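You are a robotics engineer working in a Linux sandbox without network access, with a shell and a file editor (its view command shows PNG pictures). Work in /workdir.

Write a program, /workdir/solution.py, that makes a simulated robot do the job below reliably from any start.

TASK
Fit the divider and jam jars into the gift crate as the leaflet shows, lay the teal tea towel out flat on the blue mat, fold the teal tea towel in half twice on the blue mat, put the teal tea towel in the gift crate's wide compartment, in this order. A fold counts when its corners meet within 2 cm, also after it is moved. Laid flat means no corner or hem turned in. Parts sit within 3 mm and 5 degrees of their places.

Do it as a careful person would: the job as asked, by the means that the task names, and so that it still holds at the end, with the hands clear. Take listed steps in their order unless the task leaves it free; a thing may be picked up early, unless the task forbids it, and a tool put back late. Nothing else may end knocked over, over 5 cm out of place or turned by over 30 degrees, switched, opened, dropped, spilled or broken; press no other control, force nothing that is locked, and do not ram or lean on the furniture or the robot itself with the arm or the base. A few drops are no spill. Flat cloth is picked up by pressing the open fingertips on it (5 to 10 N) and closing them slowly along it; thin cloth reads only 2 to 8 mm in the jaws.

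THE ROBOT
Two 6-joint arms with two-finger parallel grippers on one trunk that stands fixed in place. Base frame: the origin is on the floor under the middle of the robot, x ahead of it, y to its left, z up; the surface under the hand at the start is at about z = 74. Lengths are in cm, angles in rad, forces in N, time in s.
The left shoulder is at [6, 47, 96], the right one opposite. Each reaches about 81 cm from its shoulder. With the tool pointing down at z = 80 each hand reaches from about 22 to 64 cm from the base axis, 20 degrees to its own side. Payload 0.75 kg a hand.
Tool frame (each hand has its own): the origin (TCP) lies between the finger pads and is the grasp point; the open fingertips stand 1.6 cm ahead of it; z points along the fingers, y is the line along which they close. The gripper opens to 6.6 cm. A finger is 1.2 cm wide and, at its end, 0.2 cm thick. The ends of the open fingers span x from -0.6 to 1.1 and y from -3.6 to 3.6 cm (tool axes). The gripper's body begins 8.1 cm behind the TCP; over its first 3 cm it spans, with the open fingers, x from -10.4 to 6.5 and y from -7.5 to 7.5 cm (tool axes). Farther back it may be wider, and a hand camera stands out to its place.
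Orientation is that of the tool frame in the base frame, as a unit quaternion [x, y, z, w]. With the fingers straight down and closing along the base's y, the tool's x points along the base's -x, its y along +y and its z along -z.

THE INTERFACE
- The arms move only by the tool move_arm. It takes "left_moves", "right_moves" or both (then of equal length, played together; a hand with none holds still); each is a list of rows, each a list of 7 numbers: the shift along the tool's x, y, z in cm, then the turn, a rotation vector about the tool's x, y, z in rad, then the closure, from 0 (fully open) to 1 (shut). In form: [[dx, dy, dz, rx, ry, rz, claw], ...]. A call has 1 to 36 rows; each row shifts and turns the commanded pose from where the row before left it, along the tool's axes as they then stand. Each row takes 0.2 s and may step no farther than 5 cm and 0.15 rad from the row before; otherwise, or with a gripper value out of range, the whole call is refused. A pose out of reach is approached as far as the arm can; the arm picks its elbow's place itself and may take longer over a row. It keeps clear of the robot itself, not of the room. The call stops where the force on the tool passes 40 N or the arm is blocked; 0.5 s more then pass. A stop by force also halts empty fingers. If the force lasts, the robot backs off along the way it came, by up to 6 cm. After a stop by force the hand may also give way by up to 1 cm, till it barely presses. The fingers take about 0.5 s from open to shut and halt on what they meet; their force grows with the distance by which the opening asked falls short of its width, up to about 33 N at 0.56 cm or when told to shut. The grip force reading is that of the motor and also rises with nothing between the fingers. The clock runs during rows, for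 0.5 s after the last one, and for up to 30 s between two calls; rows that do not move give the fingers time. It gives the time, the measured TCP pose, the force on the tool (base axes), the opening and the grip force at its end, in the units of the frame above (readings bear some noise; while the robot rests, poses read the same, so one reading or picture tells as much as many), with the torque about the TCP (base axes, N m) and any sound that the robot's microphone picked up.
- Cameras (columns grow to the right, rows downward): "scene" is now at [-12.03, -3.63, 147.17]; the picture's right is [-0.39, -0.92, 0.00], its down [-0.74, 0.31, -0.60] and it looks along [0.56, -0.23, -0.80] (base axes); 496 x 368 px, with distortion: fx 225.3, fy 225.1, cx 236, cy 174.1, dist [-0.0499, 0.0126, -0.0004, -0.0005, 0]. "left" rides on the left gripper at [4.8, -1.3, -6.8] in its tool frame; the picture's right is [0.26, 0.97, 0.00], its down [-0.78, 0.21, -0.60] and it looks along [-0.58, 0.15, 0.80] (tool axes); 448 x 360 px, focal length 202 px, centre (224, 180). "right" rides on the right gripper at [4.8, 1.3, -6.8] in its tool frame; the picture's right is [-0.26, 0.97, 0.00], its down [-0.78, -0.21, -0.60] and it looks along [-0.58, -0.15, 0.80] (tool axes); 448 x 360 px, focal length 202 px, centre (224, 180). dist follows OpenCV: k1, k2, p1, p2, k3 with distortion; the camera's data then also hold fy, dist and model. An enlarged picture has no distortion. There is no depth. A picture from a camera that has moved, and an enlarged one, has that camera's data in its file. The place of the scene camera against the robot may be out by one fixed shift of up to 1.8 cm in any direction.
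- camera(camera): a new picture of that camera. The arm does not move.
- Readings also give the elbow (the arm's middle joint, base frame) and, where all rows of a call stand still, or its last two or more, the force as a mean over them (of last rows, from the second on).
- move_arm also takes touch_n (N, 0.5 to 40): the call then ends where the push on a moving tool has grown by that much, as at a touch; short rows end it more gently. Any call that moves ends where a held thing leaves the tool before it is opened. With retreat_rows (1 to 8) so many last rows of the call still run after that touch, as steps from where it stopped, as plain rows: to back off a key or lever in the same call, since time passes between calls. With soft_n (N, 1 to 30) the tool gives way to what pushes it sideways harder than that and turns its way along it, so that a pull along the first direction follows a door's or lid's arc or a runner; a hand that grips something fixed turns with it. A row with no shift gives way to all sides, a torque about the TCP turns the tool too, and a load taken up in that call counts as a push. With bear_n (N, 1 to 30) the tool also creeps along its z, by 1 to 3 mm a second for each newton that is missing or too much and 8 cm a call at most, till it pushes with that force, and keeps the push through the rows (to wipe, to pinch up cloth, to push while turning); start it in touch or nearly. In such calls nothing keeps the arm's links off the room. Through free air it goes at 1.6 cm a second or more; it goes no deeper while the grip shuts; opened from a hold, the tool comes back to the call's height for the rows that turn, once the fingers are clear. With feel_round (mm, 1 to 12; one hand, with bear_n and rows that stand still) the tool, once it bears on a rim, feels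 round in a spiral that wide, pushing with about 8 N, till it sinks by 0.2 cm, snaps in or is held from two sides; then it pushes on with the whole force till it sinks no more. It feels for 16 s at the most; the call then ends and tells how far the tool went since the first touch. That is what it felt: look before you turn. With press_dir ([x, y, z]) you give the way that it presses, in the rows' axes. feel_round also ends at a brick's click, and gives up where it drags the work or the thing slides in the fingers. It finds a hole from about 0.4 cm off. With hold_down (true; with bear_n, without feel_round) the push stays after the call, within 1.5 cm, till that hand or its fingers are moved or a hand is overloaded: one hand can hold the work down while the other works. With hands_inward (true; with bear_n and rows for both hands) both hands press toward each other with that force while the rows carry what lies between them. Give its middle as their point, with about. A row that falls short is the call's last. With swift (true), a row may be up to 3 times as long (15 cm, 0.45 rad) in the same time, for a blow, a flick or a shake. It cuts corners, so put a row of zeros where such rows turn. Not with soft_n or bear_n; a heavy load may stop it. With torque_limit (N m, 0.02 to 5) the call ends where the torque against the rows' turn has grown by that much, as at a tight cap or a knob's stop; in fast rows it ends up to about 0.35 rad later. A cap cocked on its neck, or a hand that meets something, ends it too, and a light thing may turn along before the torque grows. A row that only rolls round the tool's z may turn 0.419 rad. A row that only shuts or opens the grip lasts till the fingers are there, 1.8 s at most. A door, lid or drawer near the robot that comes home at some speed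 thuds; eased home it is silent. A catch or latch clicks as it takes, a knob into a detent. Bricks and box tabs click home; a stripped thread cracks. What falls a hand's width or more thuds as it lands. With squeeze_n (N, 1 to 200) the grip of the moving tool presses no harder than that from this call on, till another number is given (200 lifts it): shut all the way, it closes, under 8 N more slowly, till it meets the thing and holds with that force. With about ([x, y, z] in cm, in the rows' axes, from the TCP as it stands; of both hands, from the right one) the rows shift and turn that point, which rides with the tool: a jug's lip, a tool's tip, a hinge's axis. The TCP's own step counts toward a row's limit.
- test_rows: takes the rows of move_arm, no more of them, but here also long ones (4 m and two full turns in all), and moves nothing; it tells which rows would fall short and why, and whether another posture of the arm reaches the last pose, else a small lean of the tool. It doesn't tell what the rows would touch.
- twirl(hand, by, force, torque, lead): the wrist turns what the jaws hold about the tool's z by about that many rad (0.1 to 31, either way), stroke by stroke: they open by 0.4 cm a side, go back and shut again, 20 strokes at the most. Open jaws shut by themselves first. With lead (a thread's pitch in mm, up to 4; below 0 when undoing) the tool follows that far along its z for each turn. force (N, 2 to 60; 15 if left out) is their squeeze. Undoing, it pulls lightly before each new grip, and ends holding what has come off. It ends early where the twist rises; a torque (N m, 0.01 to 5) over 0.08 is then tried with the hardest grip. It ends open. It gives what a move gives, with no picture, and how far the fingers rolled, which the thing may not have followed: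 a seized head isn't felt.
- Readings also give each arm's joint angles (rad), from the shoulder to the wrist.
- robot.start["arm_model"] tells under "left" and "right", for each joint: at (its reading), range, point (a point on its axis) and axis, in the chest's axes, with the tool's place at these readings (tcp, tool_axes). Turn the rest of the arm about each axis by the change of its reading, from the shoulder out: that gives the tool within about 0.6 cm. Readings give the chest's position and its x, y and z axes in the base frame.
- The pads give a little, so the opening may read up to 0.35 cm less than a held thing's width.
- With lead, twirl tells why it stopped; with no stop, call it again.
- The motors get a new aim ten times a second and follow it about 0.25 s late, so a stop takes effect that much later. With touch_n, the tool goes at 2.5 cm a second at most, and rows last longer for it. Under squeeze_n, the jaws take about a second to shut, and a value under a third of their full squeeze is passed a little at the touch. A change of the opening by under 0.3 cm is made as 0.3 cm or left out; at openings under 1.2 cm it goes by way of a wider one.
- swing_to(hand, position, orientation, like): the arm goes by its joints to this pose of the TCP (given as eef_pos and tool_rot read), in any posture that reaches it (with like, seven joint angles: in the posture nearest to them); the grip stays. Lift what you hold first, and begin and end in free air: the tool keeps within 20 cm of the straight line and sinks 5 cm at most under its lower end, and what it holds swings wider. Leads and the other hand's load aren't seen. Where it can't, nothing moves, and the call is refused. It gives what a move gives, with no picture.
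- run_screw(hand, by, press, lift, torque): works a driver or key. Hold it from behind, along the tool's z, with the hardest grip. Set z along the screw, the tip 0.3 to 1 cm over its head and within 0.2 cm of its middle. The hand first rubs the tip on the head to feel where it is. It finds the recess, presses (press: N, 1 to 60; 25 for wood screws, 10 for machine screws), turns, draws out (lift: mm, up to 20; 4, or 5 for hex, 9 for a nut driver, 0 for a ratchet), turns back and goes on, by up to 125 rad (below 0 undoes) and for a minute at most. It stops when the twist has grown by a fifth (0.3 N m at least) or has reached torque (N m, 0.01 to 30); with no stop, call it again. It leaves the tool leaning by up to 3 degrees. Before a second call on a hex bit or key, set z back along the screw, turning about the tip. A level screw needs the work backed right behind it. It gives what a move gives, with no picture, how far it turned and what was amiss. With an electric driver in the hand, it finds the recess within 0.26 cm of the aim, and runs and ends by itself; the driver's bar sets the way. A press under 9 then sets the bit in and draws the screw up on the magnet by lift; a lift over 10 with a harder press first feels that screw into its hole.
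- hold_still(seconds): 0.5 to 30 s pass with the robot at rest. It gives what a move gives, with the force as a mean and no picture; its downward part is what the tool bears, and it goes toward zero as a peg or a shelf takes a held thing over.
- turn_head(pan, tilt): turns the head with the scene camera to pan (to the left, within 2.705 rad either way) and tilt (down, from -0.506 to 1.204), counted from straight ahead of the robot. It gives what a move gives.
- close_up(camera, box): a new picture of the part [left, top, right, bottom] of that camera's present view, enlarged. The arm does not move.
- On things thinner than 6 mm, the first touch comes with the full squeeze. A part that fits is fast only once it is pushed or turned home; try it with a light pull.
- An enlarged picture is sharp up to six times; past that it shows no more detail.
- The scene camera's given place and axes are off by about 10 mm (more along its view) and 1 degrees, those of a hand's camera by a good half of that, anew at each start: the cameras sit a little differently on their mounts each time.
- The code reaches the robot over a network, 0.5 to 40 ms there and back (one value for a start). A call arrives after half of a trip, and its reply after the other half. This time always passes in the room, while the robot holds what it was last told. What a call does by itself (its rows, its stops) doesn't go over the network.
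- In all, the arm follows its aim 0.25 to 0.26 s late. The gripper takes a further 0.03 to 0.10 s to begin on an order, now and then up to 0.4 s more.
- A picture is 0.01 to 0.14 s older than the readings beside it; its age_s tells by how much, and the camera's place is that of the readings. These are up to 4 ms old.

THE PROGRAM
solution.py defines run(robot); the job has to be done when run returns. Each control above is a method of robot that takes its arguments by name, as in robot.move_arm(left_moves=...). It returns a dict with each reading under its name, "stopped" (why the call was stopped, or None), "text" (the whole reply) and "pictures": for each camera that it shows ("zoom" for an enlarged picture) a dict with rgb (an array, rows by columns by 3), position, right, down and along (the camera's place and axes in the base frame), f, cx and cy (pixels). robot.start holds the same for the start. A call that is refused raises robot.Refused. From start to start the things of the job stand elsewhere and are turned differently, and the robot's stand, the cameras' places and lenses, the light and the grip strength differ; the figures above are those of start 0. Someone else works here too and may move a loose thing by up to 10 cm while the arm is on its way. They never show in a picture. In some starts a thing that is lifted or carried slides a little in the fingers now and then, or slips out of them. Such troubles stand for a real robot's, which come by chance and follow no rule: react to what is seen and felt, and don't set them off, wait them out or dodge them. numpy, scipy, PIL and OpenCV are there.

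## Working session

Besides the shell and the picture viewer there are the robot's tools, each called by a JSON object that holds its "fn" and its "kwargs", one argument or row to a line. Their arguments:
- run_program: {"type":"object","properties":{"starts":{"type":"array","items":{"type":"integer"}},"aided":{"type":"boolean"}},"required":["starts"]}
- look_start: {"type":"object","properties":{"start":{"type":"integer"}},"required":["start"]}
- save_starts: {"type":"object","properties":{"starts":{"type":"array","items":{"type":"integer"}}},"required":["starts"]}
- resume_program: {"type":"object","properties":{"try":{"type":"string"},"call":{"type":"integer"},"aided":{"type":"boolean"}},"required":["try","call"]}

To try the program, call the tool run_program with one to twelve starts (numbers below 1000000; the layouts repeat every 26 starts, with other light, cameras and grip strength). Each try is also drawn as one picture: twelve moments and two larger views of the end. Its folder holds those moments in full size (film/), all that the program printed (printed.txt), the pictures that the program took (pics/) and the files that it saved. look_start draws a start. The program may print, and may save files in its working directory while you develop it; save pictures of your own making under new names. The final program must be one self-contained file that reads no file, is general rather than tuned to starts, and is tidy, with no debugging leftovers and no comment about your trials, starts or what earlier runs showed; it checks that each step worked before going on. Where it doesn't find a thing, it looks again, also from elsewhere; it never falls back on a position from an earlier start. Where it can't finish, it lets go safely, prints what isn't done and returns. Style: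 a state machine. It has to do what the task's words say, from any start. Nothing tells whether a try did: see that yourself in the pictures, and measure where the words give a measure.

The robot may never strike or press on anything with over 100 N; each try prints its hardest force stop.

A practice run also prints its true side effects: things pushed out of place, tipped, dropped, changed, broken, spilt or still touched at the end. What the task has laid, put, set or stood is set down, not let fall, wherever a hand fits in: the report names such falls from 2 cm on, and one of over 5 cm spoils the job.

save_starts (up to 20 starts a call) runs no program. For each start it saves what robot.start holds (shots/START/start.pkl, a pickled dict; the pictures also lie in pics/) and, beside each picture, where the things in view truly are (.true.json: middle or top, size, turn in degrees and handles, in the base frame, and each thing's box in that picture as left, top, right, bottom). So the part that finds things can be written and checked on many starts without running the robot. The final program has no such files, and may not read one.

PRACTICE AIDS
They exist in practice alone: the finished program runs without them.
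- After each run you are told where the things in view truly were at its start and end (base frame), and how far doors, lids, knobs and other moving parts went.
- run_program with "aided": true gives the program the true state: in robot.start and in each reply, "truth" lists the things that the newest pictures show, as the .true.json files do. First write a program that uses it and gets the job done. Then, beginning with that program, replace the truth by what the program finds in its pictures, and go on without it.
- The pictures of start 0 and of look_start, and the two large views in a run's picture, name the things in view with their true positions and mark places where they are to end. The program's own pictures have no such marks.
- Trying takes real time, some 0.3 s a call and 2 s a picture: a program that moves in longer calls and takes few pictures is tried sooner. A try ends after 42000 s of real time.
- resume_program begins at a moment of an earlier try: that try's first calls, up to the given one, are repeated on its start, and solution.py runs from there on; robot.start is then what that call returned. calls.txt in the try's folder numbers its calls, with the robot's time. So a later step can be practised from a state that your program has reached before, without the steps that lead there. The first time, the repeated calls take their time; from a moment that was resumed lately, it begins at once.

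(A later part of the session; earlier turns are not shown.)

```bash
cd /workdir && cat src/20_vision.py src/30_rig.py src/60_towel_vision.py
```

```text
# ---------------------------------------------------------------- pictures

class View:
    """A picture without distortion and the pose of the camera that took it (axes: right, down, along)."""

    def __init__(self, picture, pose=None):
        self.rgb = picture["rgb"].astype(np.float32)
        self.f, self.centre = picture["f"], np.array([picture["cx"], picture["cy"]], float)
        axes = np.array([picture["right"], picture["down"], picture["along"]], float).T
        self.given = Pose(picture["position"], Rotation.from_matrix(axes).as_matrix())
        self.pose = pose or self.given
        self.clear = np.ones(self.rgb.shape[:2], np.float32)

    def project(self, points, pose=None):
        p = (pose or self.pose).inv()(points)
        return self.centre + self.f * p[..., :2] / np.maximum(p[..., 2:], 0.1)

    def rays(self, pixels):
        """Directions in the camera's own axes."""
        p = (np.asarray(pixels, float) - self.centre) / self.f
        return np.concatenate([p, np.ones_like(p[..., :1])], axis=-1)

    def onto(self, pixels, z=TABLE_Z, pose=None):
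        """Where these pixels lie on the level plane at height z."""
        pose = pose or self.pose
        d = self.rays(pixels) @ pose.R.T
        return pose.p[:2] + d[..., :2] * (z - pose.p[2]) / np.minimum(d[..., 2:], -0.02)

    def sample(self, image, pixels):
        pixels = np.asarray(pixels, np.float32)
        flat = pixels.reshape(-1, pixels.shape[-2] if pixels.ndim > 2 else 1, 2)
        values = cv2.remap(image, flat[..., 0], flat[..., 1], cv2.INTER_LINEAR)
        return values.reshape(pixels.shape[:-1] + image.shape[2:])

    def hide(self, points):
        """Marks as hidden what the convex body with these corners covers."""
        depth = self.pose.inv()(points)[:, 2] - 0.5
        cuts = [a + (b - a) * da / (da - db) for a, da in zip(points, depth) for b, db in zip(points, depth) if da > 0 > db]
        if depth.max() > 0:
            corners = self.project(np.array([*points[depth > 0], *cuts]))
            cv2.fillConvexPoly(self.clear, cv2.convexHull(corners.astype(np.int32)), 0)

    def sees(self, pixels):
        return self.sample(self.clear, pixels) > 0.99


def plan_points(centre, half, pitch):
    """The points of a raster that covers centre ± half; its first axis runs along x."""
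    axes = [c + np.arange(-h, h + pitch / 2, pitch) for c, h in zip(centre, half)]
    return np.stack(np.meshgrid(*axes, indexing="ij"), axis=-1)


def disc(radius):
    return cv2.getStructuringElement(cv2.MORPH_ELLIPSE, (2 * int(radius) + 1,) * 2)


def opened(mask, radius):
    return cv2.morphologyEx(mask.astype(np.uint8), cv2.MORPH_OPEN, disc(radius)) > 0


def closed(mask, radius):
    return cv2.morphologyEx(mask.astype(np.uint8), cv2.MORPH_CLOSE, disc(radius)) > 0


# ---------------------------------------------------------------- the mat, whose grid calibrates cameras and arms

MAT_HALF = np.array([21.0, 26.0])
GRID = 2.0


def is_blue(rgb):
    r, g, b = np.moveaxis(cv2.GaussianBlur(rgb, (0, 0), 1.5), -1, 0)
    return (b - g > 0.13 * b) & (b > 60) & (g > 0.98 * r)


def is_pale(rgb):
    return (np.ptp(rgb, axis=-1) < 0.25 * rgb.max(axis=-1)) & (rgb[..., 1] > 90)


def find_mat(view):
    """The mat's middle: the place where its outline holds the most blue and the least bare table."""
    pitch = 0.5
    points = plan_points((45.0, 0.0), MAT_HALF + 25, pitch)
    top = view.sample(view.rgb, view.project(at(points, TABLE_Z)))
    blue = is_blue(top)
    votes = blue.astype(np.float32) - opened(is_pale(top) & ~blue, 1.5 / pitch)
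    score = cv2.boxFilter(votes, -1, tuple((2 * MAT_HALF[::-1] / pitch + 1).astype(int)),
                          borderType=cv2.BORDER_CONSTANT)
    return points[np.unravel_index(score.argmax(), score.shape)] if score.max() > 0.15 else None


def mat_cell(views, mat):
    """The shift by whole grid cells that puts the mat's outline where these views show it."""
    normals = np.repeat([[1, 0], [-1, 0], [0, 1], [0, -1]], 50, axis=0)
    outline = mat + MAT_HALF * (normals + np.abs(normals[:, ::-1]) * np.tile(np.linspace(-1, 1, 50), 4)[:, None])
    shifts = plan_points((0, 0), (4 * GRID,) * 2, GRID).reshape(-1, 2)
    score = np.zeros(len(shifts))
    for view in views:
        blue, pale = (mask.astype(np.float32) for mask in (is_blue(view.rgb), is_pale(view.rgb)))
        inner, outer = (view.project(at(outline + shifts[:, None] + d * normals, TABLE_Z)) for d in (-0.8, 0.8))
        score += np.sum(view.sample(blue, inner) * view.sample(pale, outer) - view.sample(blue, outer), axis=1)
    return shifts[score.argmax()]


def grid_points(view, mat):
    """Pixels on the mat's lines, the axis (0 or 1) that each one fixes, and a pixel's size along that axis."""
    blue = ndimage.binary_erosion(closed(is_blue(view.rgb), 3), iterations=3)
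    grey = view.rgb[..., 0] + view.rgb[..., 1]
    xx, xy, yy = (ndimage.gaussian_filter(grey, 1.1, order=o) for o in ((0, 2), (1, 1), (2, 0)))
    ridge = np.maximum(np.hypot((xx - yy) / 2, xy) - (xx + yy) / 2, 0) * blue
    line = blue & (ridge > np.percentile(ridge[blue], 85)) if blue.any() else blue
    angle = np.arctan2(*(cv2.GaussianBlur(t * ridge, (0, 0), 1.5)[line] for t in (-2 * xy, yy - xx))) / 2
    pixels, normal = np.argwhere(line)[:, ::-1].astype(float), along(angle).T
    points = view.onto(pixels)
    way = np.abs(unit(view.onto(pixels + across(normal.T).T) - points))
    axis = way.argmin(axis=1)
    size = np.abs(view.onto(pixels + normal) - points)[np.arange(len(axis)), axis]
    keep = (way.max(axis=1) > 0.92) & (size < 0.33) & np.all(np.abs(points - mat) < MAT_HALF + 1, axis=1)
    return pixels[keep][::2], axis[keep][::2], size[keep][::2]


def fit_grid(view, mat):
    """The camera's pose from the mat's lines, taken in the grid cell nearest to view.pose; None if they don't show."""
    pixels, axis, size = grid_points(view, mat)
    if len(pixels) < 300:
        return None

    def off_line(pose, use):
        value = view.onto(pixels[use], pose=pose)[np.arange(use.sum()), axis[use]] - (mat + MAT_HALF)[axis[use]]
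        return (value + GRID / 2) % GRID - GRID / 2

    points = view.onto(pixels)
    radius = max((np.linalg.norm(points - seed, axis=1) for seed in points[::20]), key=lambda r: (r < 4).sum())
    phase = [np.angle(np.exp(2j * np.pi / GRID * off_line(view.pose, (radius < 4) & (axis == k))).sum())
             for k in (0, 1)]
    start, x = view.pose.shifted(at(phase, 0) * -GRID / (2 * np.pi)), np.zeros(6)
    for reach in (4, 6, 9, 13, 19, 28, 70):
        use = radius < reach
        fit = least_squares(lambda x: np.r_[off_line(start.nudged(x), use) / np.hypot(size[use], 0.03),
                                            x[:3] / 0.02, x[3:] / 0.5], x, loss="cauchy", f_scale=1.5, max_nfev=12)
        x = fit.x
    if np.mean(np.abs(fit.fun) < 1.2) < 0.7:
        return None
    pose = start.nudged(x)
    return pose.shifted(at(GRID * np.round((view.pose.p - pose.p) / GRID), 0))


def fit_arm(arm, given_mount, shots):
    """Sets the arm's joint offsets, base shift and camera mount from (joints, reading, camera pose) of some views."""
    spread = np.repeat([0.006, 0.04, 2.0, 0.008, 0.5], 3)

    def misfit(x):
        arm.offsets, arm.base, arm.mount = x[:6], x[6:9], given_mount.nudged(x[9:])
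        errors = [seen.offset_from(arm.true_pose(q, reading) @ arm.mount) for q, reading, seen in shots]
        return np.r_[(np.array(errors) / np.repeat([0.002, 0.05], 3)).ravel(), x / spread]

    spread[0], spread[8] = 0.025, 0.15
    return np.median(np.abs(misfit(least_squares(misfit, np.zeros(15), loss="soft_l1", x_scale=spread).x)))


# ---------------------------------------------------------------- the robot with its cameras

FINGER = np.array([[-0.7, 0.0, 1.7], [1.0, 0.0, 1.7], [-0.7, 0.4, 1.7], [1.6, 0.0, -3], [1.6, 4.0, -3],
                   [-1.5, 0.0, -5.5], [-1.5, 1.0, -8], [-1.5, 6, -8], [1.6, 0.0, -5.5], [1.6, 5, -5.5]])

TRUNK_FRONT, TRUNK_TOP = 18.3, 83.5


class Rig(Body):
    """The robot in a frame that is tied to the mat; the head stays still once the mat is found."""

    def __init__(self, robot):
        super().__init__(robot)
        self.mat = self.scene = None

    def park(self, *arms, opening=None):
        def route(arm):
            side = np.sign(arm.shoulder[1])
            return [arm.reach(at(arm.tip, max(arm.tip[2], TABLE_Z + 14)), arm.yaw) or arm.pose,
                    arm.reach(np.array([30.0, 58.0 * side, TABLE_Z + 30]), 0.45 * side)]

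        for step in (3.5, 2.0, 1.5):
            if not self.move({arm: route(arm) for arm in arms or self.arms}, step, opening):
                return

    def look(self, arm):
        view = View(self.robot.camera(camera=arm.side)["pictures"][arm.side], arm.mount and arm.pose @ arm.mount)
        for side in (-1, 1):
            view.hide(arm.pose((FINGER + [0, arm.width / 2, 0]) * [1, side, 1]))
        return view

    def survey(self, centre, half, z=(TABLE_Z, TABLE_Z)):
        """An enlarged scene picture of the box over centre ± half."""
        corners = np.array([at(np.add(centre, np.multiply(half, s)), h)
                            for s in ((-1, -1), (-1, 1), (1, 1), (1, -1)) for h in z])
        pixels = self.scene.project(corners)
        middle, size = (pixels.max(axis=0) + pixels.min(axis=0)) / 2, np.array(self.scene.rgb.shape[1::-1])
        half_box = size * min(0.5, (np.ptp(pixels, axis=0) / size).max() / 2)
        middle = np.clip(middle, half_box, size - half_box)
        box = [int(v) for v in (*middle - half_box, *middle + half_box)]
        view = View(self.robot.close_up(camera="scene", box=box)["pictures"]["zoom"], self.scene.pose)
        view.hide(np.array([[x, y, TRUNK_TOP] for x in (0, TRUNK_FRONT) for y in (-65, 65)]))
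        return view

    def aim_head(self, pan):
        """Turns the head to the table, finds the mat and calibrates the scene camera on it."""
        self.note(self.robot.turn_head(pan=pan, tilt=0.9))
        self.scene = View(self.robot.camera(camera="scene")["pictures"]["scene"])
        mat = find_mat(self.scene)
        view = None if mat is None else self.survey(mat, MAT_HALF + 3)
        pose = view and fit_grid(view, mat)
        if pose is None:
            raise Retry("the mat is not in view")
        view.pose = pose
        self.mat = mat + mat_cell([view], mat)
        self.scene.pose = pose

    def calibrate(self, arm):
        """Finds the arm's joint offsets and its camera's mount from views of the mat in several postures."""
        side = np.sign(arm.shoulder[1])
        spots = [(-20, 4, 28, 0.8, 0.0), (-8, 2, 20, 0.0, 0.0), (-2, 0, 14, 0.7, 0.0), (4, 0, 10, 1.5, 0.15),
                 (-10, -6, 13, 2.6, 0.0), (6, 2, 12, 0.6, -0.2), (-10, -4, 9, -0.3, 0.2), (-6, -4, 14, -1.1, 0.0),
                 (-2, 0, 10, -1.9, -0.15)]
        shots, views = [], []
        for x, y, height, roll, lean in spots:
            xy = self.mat + [x, y - (10 if side < 0 else 0)]
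            way = unit(xy - arm.shoulder[:2])
            xy = arm.shoulder[:2] + way * min(dist(xy, arm.shoulder[:2]), 63.0)
            self.go(arm, arm.reach(at(xy, TABLE_Z + height), heading(way) + side * roll, lean * across(way)),
                    opening=FULL_OPENING)
            view = self.look(arm)
            view.pose = fit_grid(view, self.mat)
            if view.pose:
                views.append(view)
                shots.append((arm.q, arm.reading, view.pose))
                misfit = fit_arm(arm, arm.reading.inv() @ view.given, shots)
                self.note(self.reply)
        if len(shots) < 4 or misfit > 1.5:
            raise Retry(f"the {arm.side} hand could not be calibrated")
        arm.base = arm.base + at(-mat_cell(views, self.mat), 0)
        self.note(self.reply)
        dbg('cal', len(shots), round(misfit, 2))  # DBG

    def recentre(self):
        """Moves the frame from the mat's roughly known place to where the arms' own readings put it."""
        shift = at(np.mean([arm.base for arm in self.arms], axis=0), 0)
        self.mat, self.scene.pose = self.mat - shift[:2], self.scene.pose.shifted(-shift)
        for arm in self.arms:
            arm.base, arm.goal = arm.base - shift, arm.goal.shifted(-shift)
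        self.note(self.reply)


# ---------------------------------------------------------------- the towel as seen from above

TOWEL = np.array([45.0, 33.0])
CLOTH_Z = TABLE_Z + 0.1
CHECK, STRIPE = 5.85, 2.0
FIRST_STRIPE = {True: 5.6, False: 4.05}
QUADRANTS = np.array([[1, 1], [-1, 1], [-1, -1], [1, -1]])


def is_teal(rgb):
    r, g, b = np.moveaxis(rgb, -1, 0)
    return (g - r > 0.3 * g) & (np.abs(g - b) < 0.45 * (g - r)) & (g > 40)


class Corner:
    """A point of the outline that looks like a corner of the towel. `sides` lead away from it, backward and forward
    along the outline; `hems` tells for each whether it is white, as two of the towel's four edges are."""

    def __init__(self, index, p, sides, score, hems):
        self.index, self.p, self.sides, self.score, self.hems = index, p, sides, score, hems
        self.inward = unit(sides.sum(axis=0))


class Cloth:
    """The towel's mask and outline (anticlockwise, a point every STEP cm) on the level plane at height z."""
    PITCH, STEP = 0.15, 0.25

    def __init__(self, view, mat, centre, half, z=CLOTH_Z):
        self.points = plan_points(centre, half, self.PITCH)
        pixels = view.project(at(self.points, z))
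        self.seen = view.sees(pixels)
        self.top = top = view.sample(cv2.GaussianBlur(view.rgb, (0, 0), 0.7), pixels)
        teal = opened(is_teal(top) & self.seen, 2)
        if not teal.any():
            raise Retry("the towel is not in view")
        beyond = np.max(np.abs(view.onto(pixels) - mat) - MAT_HALF, axis=-1)
        on_mat, on_table = (beyond < -0.3) & self.seen, (beyond > 0.3) & self.seen
        near = ndimage.distance_transform_edt(~teal) * self.PITCH < np.where(on_mat, 2.8, 1.7)
        near &= ~has_colour(top, *WOOD[:2], 0.35)
        bare = (on_table & ~near & is_pale(top)).astype(np.float32)
        table, weight = (cv2.blur(image, (80, 80)) for image in (top[..., 1] * bare, bare))
        mask = closed(teal | near & (top[..., 1] * weight > 1.14 * table), 1.5 / self.PITCH)
        if np.any(on_mat & ~near):
            blueness = (top[..., 2] - top[..., 1]) / (top[..., 2] + top[..., 1] + 1)
            limit = (np.median(blueness[on_mat & ~near]) + np.median(blueness[mask])) / 2
            mask = np.where(on_mat, near & (blueness < limit), mask & (blueness < limit))
        mask = closed(mask, 2) | closed(mask, 2.5 / self.PITCH) & on_table
        labels, count = ndimage.label(opened(ndimage.binary_fill_holes(mask), 2))
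        self.mask = labels == np.argmax(np.bincount(labels[teal], minlength=count + 2)[1:]) + 1
        self.area = self.mask.sum() * self.PITCH ** 2
        if self.area < 10:
            raise Retry("the towel is not in view")
        self.tealness = (top[..., 1] - top[..., 0]) / (top[..., 1] + 1)
        self.outline = self.trace()

    def trace(self):
        contour = max(cv2.findContours(self.mask.astype(np.uint8), cv2.RETR_EXTERNAL, cv2.CHAIN_APPROX_NONE)[0], key=len)
        line = ndimage.gaussian_filter1d(self.points[contour[:, 0, 1], contour[:, 0, 0]], 1.0, axis=0, mode="wrap")
        if cv2.contourArea(line.astype(np.float32), oriented=True) < 0:
            line = line[::-1]
        run = np.cumsum(np.linalg.norm(line - np.roll(line, 1, axis=0), axis=1))
        return np.array([np.interp(np.arange(0, run[-1], self.STEP), run, v, period=run[-1]) for v in line.T]).T

    def sample(self, image, xy):
        cells = np.moveaxis((np.asarray(xy) - self.points[0, 0]) / self.PITCH, -1, 0)
        return ndimage.map_coordinates(image.astype(np.float32), cells, order=1)

    def reach_along(self, starts, way):
        """How far the cloth's edge lies beyond these points."""
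        steps = np.arange(-6, 10, 0.1)
        inside = self.sample(self.mask, starts[:, None] + steps[:, None] * way) > 0.5
        return float(np.median(np.where(inside, steps, steps[0]).max(axis=1)))

    def corners(self):
        """The outline's sharp points, those whose checks run as at a corner of the towel first."""
        back, ahead = (unit(np.roll(self.outline, k * int(2.5 / self.STEP), axis=0) - self.outline) for k in (1, -1))
        bend = wrap(np.arctan2(*ahead.T[::-1]) - np.arctan2(*-back.T[::-1]))
        peaks = np.flatnonzero((bend > 0.7) & (bend == ndimage.maximum_filter1d(bend, int(4 / self.STEP), mode="wrap")))
        return sorted((self.corner_at(k) for k in peaks), key=lambda corner: -corner.score)

    def corner_at(self, index):
        p, n = self.outline[index], len(self.outline)
        sides = np.array([unit(self.outline[(index + k * int(3.5 / self.STEP)) % n]
                               - self.outline[(index + k * int(0.75 / self.STEP)) % n]) for k in (-1, 1)])
        grid = plan_points((3.4, 3.4), (3.2, 3.2), 0.2)
        best = (-1.0, None)
        for turns in itertools.product((-0.2, 0, 0.2), repeat=2):
            axes = np.array([along(heading(side) + a) for side, a in zip(sides, turns)])
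            patch = self.sample(np.clip(self.tealness, 0.15, 0.5), p + grid @ axes)
            for hems, *scales in itertools.product(itertools.product((True, False), repeat=2), *[(0.85, 1.0)] * 2):
                stripes = [np.abs(wrap((grid[..., k] / scales[k] - FIRST_STRIPE[hems[k]]) * 2 * np.pi / CHECK))
                           < np.pi * STRIPE / CHECK for k in (0, 1)]
                score = -np.corrcoef(patch.ravel(), (stripes[0] | stripes[1]).ravel())[0, 1]
                best = max(best, (score - 0.15 * np.abs(turns).sum() - 0.3 * (2 - sum(scales)), hems))
        return Corner(index, p, sides, *best)

    def rectangle(self, size=None):
        """The level pose (x along the longer side) and size of the rectangle that fits the outline best."""
        middle, sides, angle = cv2.minAreaRect(self.outline.astype(np.float32))
        yaw = np.radians(angle) + np.pi / 2 * (sides[1] > sides[0])

        def misfit(x):
            local = level_pose(x[:2], x[2]).inv()(at(self.outline, TABLE_Z))[:, :2]
            return np.max(np.abs(local) - (x[3:] if size is None else size) / 2, axis=1)

        x = least_squares(misfit, np.r_[middle, yaw, max(sides), min(sides)], loss="cauchy", f_scale=0.3).x
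        return level_pose(x[:2], x[2]), x[3:]

    def flaw(self, pose, size):
        """How far at the most the outline and this rectangle stray from each other."""
        local = pose.inv()(at(self.outline, TABLE_Z))[:, :2]
        corners = np.linalg.norm(local[:, None] - QUADRANTS * size / 2, axis=-1).min(axis=0)
        return max(np.abs(np.max(np.abs(local) - size / 2, axis=1)).max(), corners.max() - 0.3)
```

```bash
cd /workdir && cat dev/tw.py dev/logwrap.py dev/mk.sh dev/e56.py dev/e57.py dev/e58.py dev/s.sh tmp/v6.py tmp/v5.py dev/rp.py
```

```text
def truth_towel(g):
    t=g.robot.thing('towel'); return t and np.array(t['own_corners'])
def dbg_towel(g,tag,pic=True):
    if not g.robot.start.get('truth'): return
    if pic: g.survey(*(((45,0),(25,35)) if g.right.tip[1]>-30 or g.right.width>1 else (g.crate.p[:2],(20,20))),(TABLE_Z,TABLE_Z+25*(tag in('hang',))))
    t=g.robot.thing('towel')
    if t: dbg('T',g.robot.n,tag,'w',g.left.width,g.right.width,'top',t['top_z'],'open',t['lies_open'],*(['box',t['corners']] if t['lies_open']<.33 else []),t['own_corners'],'gaps',gaps(t['own_corners']))
def gaps(c):
    return [g for g in (round(dist(c[i],c[j]),1) for i,j in((0,1),(2,3),(0,3),(1,2),(0,2),(1,3))) if g<15]
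def dbg_cloth(g):
    C=g.cloth; P,size=C.rectangle()
    dbg('  rect',P.p[:2],round(P.yaw,2),size,'flaw %.2f'%C.flaw(P,size),keep=(C.top.astype(np.uint8),C.points[0,0],C.outline,truth_towel(g)))
def see2(g,tag):
    g.survey_towel(); dbg_towel(g,tag,False); snap(g,'see%d'%g.robot.n); dbg_cloth(g)
def boot(robot,cls):
    r=_Log(robot); g=cls(r); g.park(opening=6.6); g.aim_head(-0.05)
    for a in g.arms: g.calibrate(a); g.park(a)
    g.recentre(); g.survey_crate(); return g
def see(g,tag):
    C=g.survey_towel(); dbg_towel(g,tag,False); snap(g,'see%d'%g.robot.n); oc=truth_towel(g)
    P,size=C.rectangle(); Q,_=C.rectangle(TOWEL)
    dbg('  rect',P.p[:2],round(P.yaw,2),size,'flaw %.2f %.2f'%(C.flaw(P,size),C.flaw(Q,TOWEL)),keep=(C.top.astype(np.uint8),C.points[0,0],C.outline,oc)); dbg('  view',keep=(_last[0],g.mat,C.points[[0,-1],[0,-1]],oc))
    name=lambda c:'' if oc is None else '%d/%.1f'%(np.argmin(np.linalg.norm(oc[:,:2]-c.p,axis=1)),np.linalg.norm(oc[:,:2]-c.p,axis=1).min())
    pairs=g.corner_pairs()
    dbg('  pairs',[('%.2f'%s,name(a),name(b)) for s,a,b in pairs[:3]])
    return pairs
def dbg_hand(g,arm,tag=''):
    if not g.robot.start.get('truth'): return
    v=g.survey(arm.tip[:2],(8,8),(TABLE_Z,arm.tip[2]+2)).rgb.astype(np.uint8)
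    h=g.robot.close_up(camera=arm.side,box=[104,50,344,242])['pictures']['zoom']['rgb']
    dbg('  hand',tag,keep=(cv2.resize(v,(330,245)),cv2.resize(h,(305,245))))
def _plain(o):
    if isinstance(o,np.ndarray) or o is None or isinstance(o,(str,int,float,bool,np.generic)): return o
    if isinstance(o,(list,tuple)): return type(o)(map(_plain,o))
    if isinstance(o,dict): return {k:_plain(v) for k,v in o.items() if k!='pictures'}
    return ('@obj',type(o).__name__,{k:('@arm',v.side) if k=='arm' else _plain(v) for k,v in o.__dict__.items() if k not in('robot','arms')})
def _live(o,g=None):
    if isinstance(o,tuple) and o and isinstance(o[0],str) and o[0]=='@arm': return getattr(g,o[1])
    if isinstance(o,tuple) and o and isinstance(o[0],str) and o[0]=='@obj':
        c=globals()[o[1]]; x=c.__new__(c); x.__dict__.update({k:_live(v,g) for k,v in o[2].items()}); return x
    if isinstance(o,(list,tuple)): return type(o)(_live(v,g) for v in o)
    if isinstance(o,dict): return {k:_live(v,g) for k,v in o.items()}
    return o
def snap(g,tag,*extra):
    c,g.cloth=g.cloth,None; _pk.dump((_plain(g),_plain(extra)),open(f'snap_{tag}.pkl','wb')); g.cloth=c; dbg('SNAP',tag,'call',g.robot.n)
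def restore(robot,run,tag,cls):
    s,extra=_pk.load(open(f'/workdir/runs/{run}/snap_{tag}.pkl','rb')); g=_live(s); g.__class__=cls; g.robot=_Log(robot); g.arms=(g.left,g.right)
    g.robot.start=dict(g.robot.start,truth=g.robot.start.get('truth') or [1]); return (g,*_live(extra,g))
def variant():
    p='/workdir/tmp/variant'; n=int(open(p).read()); open(p,'w').write(str(n+1)); dbg('VARIANT',n); return n

_last=[None]; _sv=Rig.survey
def _survey(s,*a,**k):
    v=_sv(s,*a,**k); _last[0]=v; return v
Rig.survey=_survey

def dbg_crate(g):
    v=g.survey(g.crate.p[:2],(18,18),(TABLE_Z,TABLE_Z+7)); dbg_towel(g,'stowed',False)
    R=g.right; c=g.crate([WIDE_X,0,0]); g.go(R,R.reach(at(c[:2]-[8,0],TABLE_Z+22),0,(-.3,0)),opening=6.6); h=g.look(R)
    dbg('  hand','crate',keep=(cv2.resize(v.rgb.astype(np.uint8),(330,245)),cv2.resize(h.rgb.astype(np.uint8),(305,245)))); dbg('  crateviews',keep=(v,h,g.crate))
    t=g.robot.thing('towel')
    if t: dbg('T local',g.crate.inv()(np.array(t['own_corners']+t['corners'])).round(1).tolist())


import pickle as _pk, time as _tm
np.set_printoptions(precision=2, suppress=True, linewidth=170)
class _Log:
    def __init__(s, robot):
        s.r = robot; s.start = robot.start; s.Refused = robot.Refused; s.f = open('log.pkl', 'wb'); s.n = 0
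        s.truth = robot.start.get('truth')
        _pk.dump(('start', {}, s.strip(robot.start), 0), s.f)
    def strip(s, r):
        r = dict(r); r['pictures'] = {c: {k: v for k, v in p.items() if k != 'rgb'} for c, p in r.get('pictures', {}).items()}; return r
    def __getattr__(s, name):
        def f(**k):
            t = _tm.time(); s.n += 1; r = getattr(s.r, name)(**k); s.truth = r.get('truth')
            _pk.dump((name, k, s.strip(r), _tm.time() - t), s.f); s.f.flush(); return r
        return f
    def thing(s, name):
        return next((t for t in s.truth or [] if name in t['name']), None)

def pack(v): return dict(rgb=v.rgb.astype(np.uint8),f=v.f,cx=v.centre[0],cy=v.centre[1],position=v.pose.p,right=v.pose.R[:,0],down=v.pose.R[:,1],along=v.pose.R[:,2],clear=v.clear>0)
_dbg=open('dbg.txt','w'); _keep=open('keep.pkl','wb')
def dbg(*a,keep=None):
    print(*a,file=_dbg,flush=True)
    if keep: _pk.dump((' '.join(map(str,a)),[pack(k) if isinstance(k,View) else (k.p,k.R) if isinstance(k,Pose) else k for k in keep]),_keep); _keep.flush()
#!/bin/bash
# mk.sh eN [extra files]
cd /workdir; e=$1; shift; cat src/[0-8]*.py dev/logwrap.py "$@" dev/$e.py > solution.py
def run(robot):
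    g=boot(robot,Folder)
    try:
        _,a,b=see(g,'look')[0]; x=np.clip(a.p[0]+1,31,37); goal=np.array([x,np.sqrt(54.5**2-(x-6)**2)-47])
        g.drag_corner(g.left,a,goal)
        pairs=see(g,'look'); _,a,b=min(pairs[:3],key=lambda p:dist(p[1].p,goal)>3)
        plan=g.lay_plan(a,b,g.free_place(),1); dbg('place',g.free_place(),plan and np.array([p[0].cost for p in plan]))
        if not plan: raise Retry('no plan')
        g.lay_out(plan)
        see2(g,'flat'); g.fold_lengthwise()
        see2(g,'strip'); g.fold_crosswise()
        see2(g,'packet'); g.stow(); g.park(); dbg_crate(g)
    except Retry as e: print('RETRY',e); dbg('RETRY',e)
def run(robot):
    g=boot(robot,Folder)
    try:
        _,a,b=see(g,'look')[0]; x=np.clip(a.p[0]+1,31,37); goal=np.array([x,np.sqrt(54.5**2-(x-6)**2)-47])
        g.drag_corner(g.left,a,goal)
        pairs=see(g,'look'); _,a,b=min(pairs[:3],key=lambda p:dist(p[1].p,goal)>3)
        plan=g.lay_plan(a,b,g.free_place(),1); dbg('place',g.free_place(),plan and np.array([p[0].cost for p in plan]))
        if not plan: raise Retry('no plan')
        g.lay_out(plan)
        see2(g,'flat'); g.fold_lengthwise()
        see2(g,'strip')
    except Retry as e: print('RETRY',e); dbg('RETRY',e)
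def last(robot,cls=Folder):
    run,tag=open('/workdir/tmp/run').read().split()[:2]
    return restore(robot,run,tag,cls)
def run(robot):
    g,=last(robot)
    for force,roll,w,wait in eval(open('/workdir/tmp/args').read()):
        g.survey((45,0),(25,35)); c=truth_towel(g)[:,:2]; way=unit(c[2]+c[3]-c[0]-c[1]); d=across(way)
        P={g.left:g.tool(g.left,(c[0]+c[1])/2+1.75*way,0,heading(way),roll*d,True),g.right:g.tool(g.right,(c[2]+c[3])/2-1.75*way,0,heading(-way),roll*d,True)}
        g.move({a:[p.raised(6),p.raised(3)] for a,p in P.items()},opening=w); g.move({a:[p.raised(.9)] for a,p in P.items()},step=1.)
        ws=w*np.r_[np.ones(wait),np.linspace(1,0,15)[1:],0,0]; t0=g.reply['time_s']
        g.send({a:a.rows([a.command]*len(ws),map(claw_for,ws)) for a in P},bear_n=force); dt=g.reply['time_s']-t0
        g.survey((45,0),(25,35)); e=truth_towel(g)[:,:2]; m=(e-c)@d
        rl=[(a.pose.R[:,1]*np.sign(a.pose.R[0,1]))[2] for a in P]
        dbg('G',force,roll,w,wait,'dt %.1f'%dt,'L far/near %.1f %.1f'%(m[0],m[1]),'off %.1f'%(((e[0]+e[1])/2-g.left.tip[:2])@d),g.left.width,'| R %.1f %.1f'%(m[3],m[2]),'off %.1f'%(((e[2]+e[3])/2-g.right.tip[:2])@d),g.right.width,'far-up',np.round(rl,3).tolist(),'len %.1f %.1f'%(dist(c[0],c[1]),dist(c[2],c[3])))
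        ws=(w+1)*np.r_[np.zeros(8),np.linspace(0,1,12)[1:],1]
        g.send({a:a.rows([a.command]*len(ws),map(claw_for,ws)) for a in P},bear_n=8)
        for a in P: g.jump(a,a.pose.raised(3))
#!/bin/bash
# s.sh RUNPREFIX pattern
for d in /workdir/runs/$1*; do echo == ${d##*/}; grep -E "${2:-pinch|STOP|RETRY|^T|place|rect}" $d/dbg.txt | sed -E 's/np.float64//g; s/, 74\.[0-2]\]/]/g; s/, /,/g' | cut -c1-${3:-140}; done
import sys; sys.path.insert(0,'/workdir/tmp')
from v5 import *
for run in sorted(glob.glob('/workdir/runs/10[4-9]_*')):
    sn=sorted(glob.glob(run+'/snap_see*'))
    if not sn: continue
    g=load(run.split('/')[-1],sn[0].split('snap_')[1][:-4]); L=readlog(run); prev=None
    def oc(i,d):
        while 0<=i<len(L):
            if L[i][2].get('pictures'):
                t=[t for t in L[i][2].get('truth') or [] if 'towel' in t['name']]
                if t: return np.array(t[0]['own_corners'])
            i+=d
    for i,(n,k,r,t) in enumerate(L):
        if n=='move_arm' and 'bear_n' in k and 'left_moves' in k and 'right_moves' in k and k['left_moves'][-1][6]<.5:
            a0,a1=oc(i,-1),oc(i+6,1); out=[]
            for arm in g.arms:
                res=[]
                for rr in(prev,r):
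                    arm.read(rr); y=arm.pose.R[:,1]; way=1 if arm.pose.p[0]>45 else -1; y=y*np.sign(y[0])*way; res+=[y[2]]
                    z=arm.tip[2]+lowest_edge(arm.pose)*arm.pose.R[2,0]-74
                    res+=[z]
                far,near=(0,1) if arm is g.left else (3,2)
                if way<0: far,near=near,far
                out+=['%s outer-up %.3f z %.2f -> %.3f z %.2f yaw %.1f drag %.1f len %.1f |'%(arm.side[0],*res,arm.yaw,way*(a1[near,0]-a0[near,0]),dist(a1[far],a1[near]))]
            print(run[14:],i,k['bear_n'],*out)
        if 'left_width' in r: prev=r
exec(open('/workdir/dev/rp.py').read())
import pickle as _pk,traceback
def dbg(*a,**k): pass
exec(open('/workdir/dev/tw.py').read())
def load(run,tag):
    s,extra=_pk.load(open(f'/workdir/runs/{run}/snap_{tag}.pkl','rb')); g=_live(s); g.arms=(g.left,g.right); return g
if __name__=='__main__':
  for run in('106_start9','106_start16'):
    g=load(run,'see89'); print(g.crate.p,g.crate.yaw,g.free_place())
    for x,h,tr in ((45,0,0),(45,17.5,0),(26.5, 17.5, 0), (36.5, 12.5, 0.05), (42.75, 6.5, 0.3), (47, 2.5, 0.5), (49, 0.8, 0.5)):
        for arm,y,yaw in((g.left,g.free_place()[1]+21,-np.pi/2),(g.right,g.free_place()[1]-21,np.pi/2)):
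            P=arm.reach(at((x,y),74.1+h),yaw,np.array([-tr,0]),True,.08 if h<1 else .03)
            R=pointing_down(yaw,(-tr,0)); Q=Pose(at((x,y),74.1+h)-1.5*R[:,2],R)
            print(arm.side,x,h,P is not None,P and g.is_clear(P),arm.inverse(Q)-arm.offsets)
"""Offline helpers: load the sources, replay a logged run."""
import glob,os,pickle,json,sys,numpy as np,cv2
sys.path.insert(0,'/workdir/dev')
from util import readlog,loadpic
for _f in sorted(glob.glob('/workdir/src/[0-8]*.py')): exec(compile(open(_f).read(),_f,'exec'))
np.set_printoptions(precision=2,suppress=True,linewidth=170)
class End(Exception): pass
class Replay:
    class Refused(Exception): pass
    def __init__(s,run):
        s.L=readlog(run); s.start=s.L[0][2]; s.n=0
        fs=[f for f in sorted(glob.glob(run+'/pics/*.png'),key=lambda f:int(os.path.basename(f).split('_')[0])) if not os.path.basename(f).startswith('000')]
        ns=[n for n,l in enumerate(s.L) if n and l[2].get('pictures')]; s.files=dict(zip(ns,fs[len(fs)-len(ns):]))
    def __getattr__(s,name):
        def f(**k):
            s.n+=1
            if s.n>=len(s.L) or s.L[s.n][0]!=name: raise End(s.n,name)
            r=dict(s.L[s.n][2]); s.truth=r.get('truth')
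            if r.get('pictures'): r['pictures']={c:dict(p,rgb=cv2.imread(s.files[s.n])[:,:,::-1].copy()) for c,p in r['pictures'].items()}
            return r
        return f
def data(run):
    D=pickle.load(open(run+'/data.pkl','rb'))
    for k,v in D.items():
        if isinstance(v,dict) and 'rgb' in v: D[k]=View(v)
    D['hand']=[View(v) for v in D.get('hand',[])]
    return D
def sheet(ims,cols,scale=1.,out='/workdir/tmp/m.png'):
    ims=[np.clip(np.asarray(i,np.float32),0,255).astype(np.uint8) for i in ims]; ims=[np.dstack([i]*3) if i.ndim==2 else i for i in ims]
    ims=[cv2.resize(i,None,fx=scale,fy=scale,interpolation=cv2.INTER_AREA if scale<1 else cv2.INTER_CUBIC) for i in ims]
    h=max(i.shape[0] for i in ims)+2; w=max(i.shape[1] for i in ims)+2; M=np.zeros((-(-len(ims)//cols)*h,cols*w,3),np.uint8)
    for k,i in enumerate(ims): r,c=divmod(k,cols); M[r*h:r*h+i.shape[0],c*w:c*w+i.shape[1]]=i
    cv2.imwrite(out,M[:,:,::-1])
def dots(im,px,col=(255,0,0),r=1):
    im=np.ascontiguousarray(im,np.float32).copy()
    for u in np.reshape(px,(-1,2)): cv2.circle(im,tuple(np.clip(u,-999,9999).round().astype(int).tolist()),r,col,-1)
    return im

def dbg(*a,keep=None): print(*a)
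def kept(run):
    f=open(run+'/keep.pkl','rb'); out=[]
    while 1:
        try: tag,items=pickle.load(f)
        except EOFError: return out
        def un(k):
            if isinstance(k,dict) and 'rgb' in k: v=View(k); v.clear=k['clear'].astype(np.float32); return v
            return Pose(*k) if isinstance(k,tuple) and len(k)==2 and np.shape(k[1])==(3,3) else k
        out.append((tag,[un(k) for k in items]))
```

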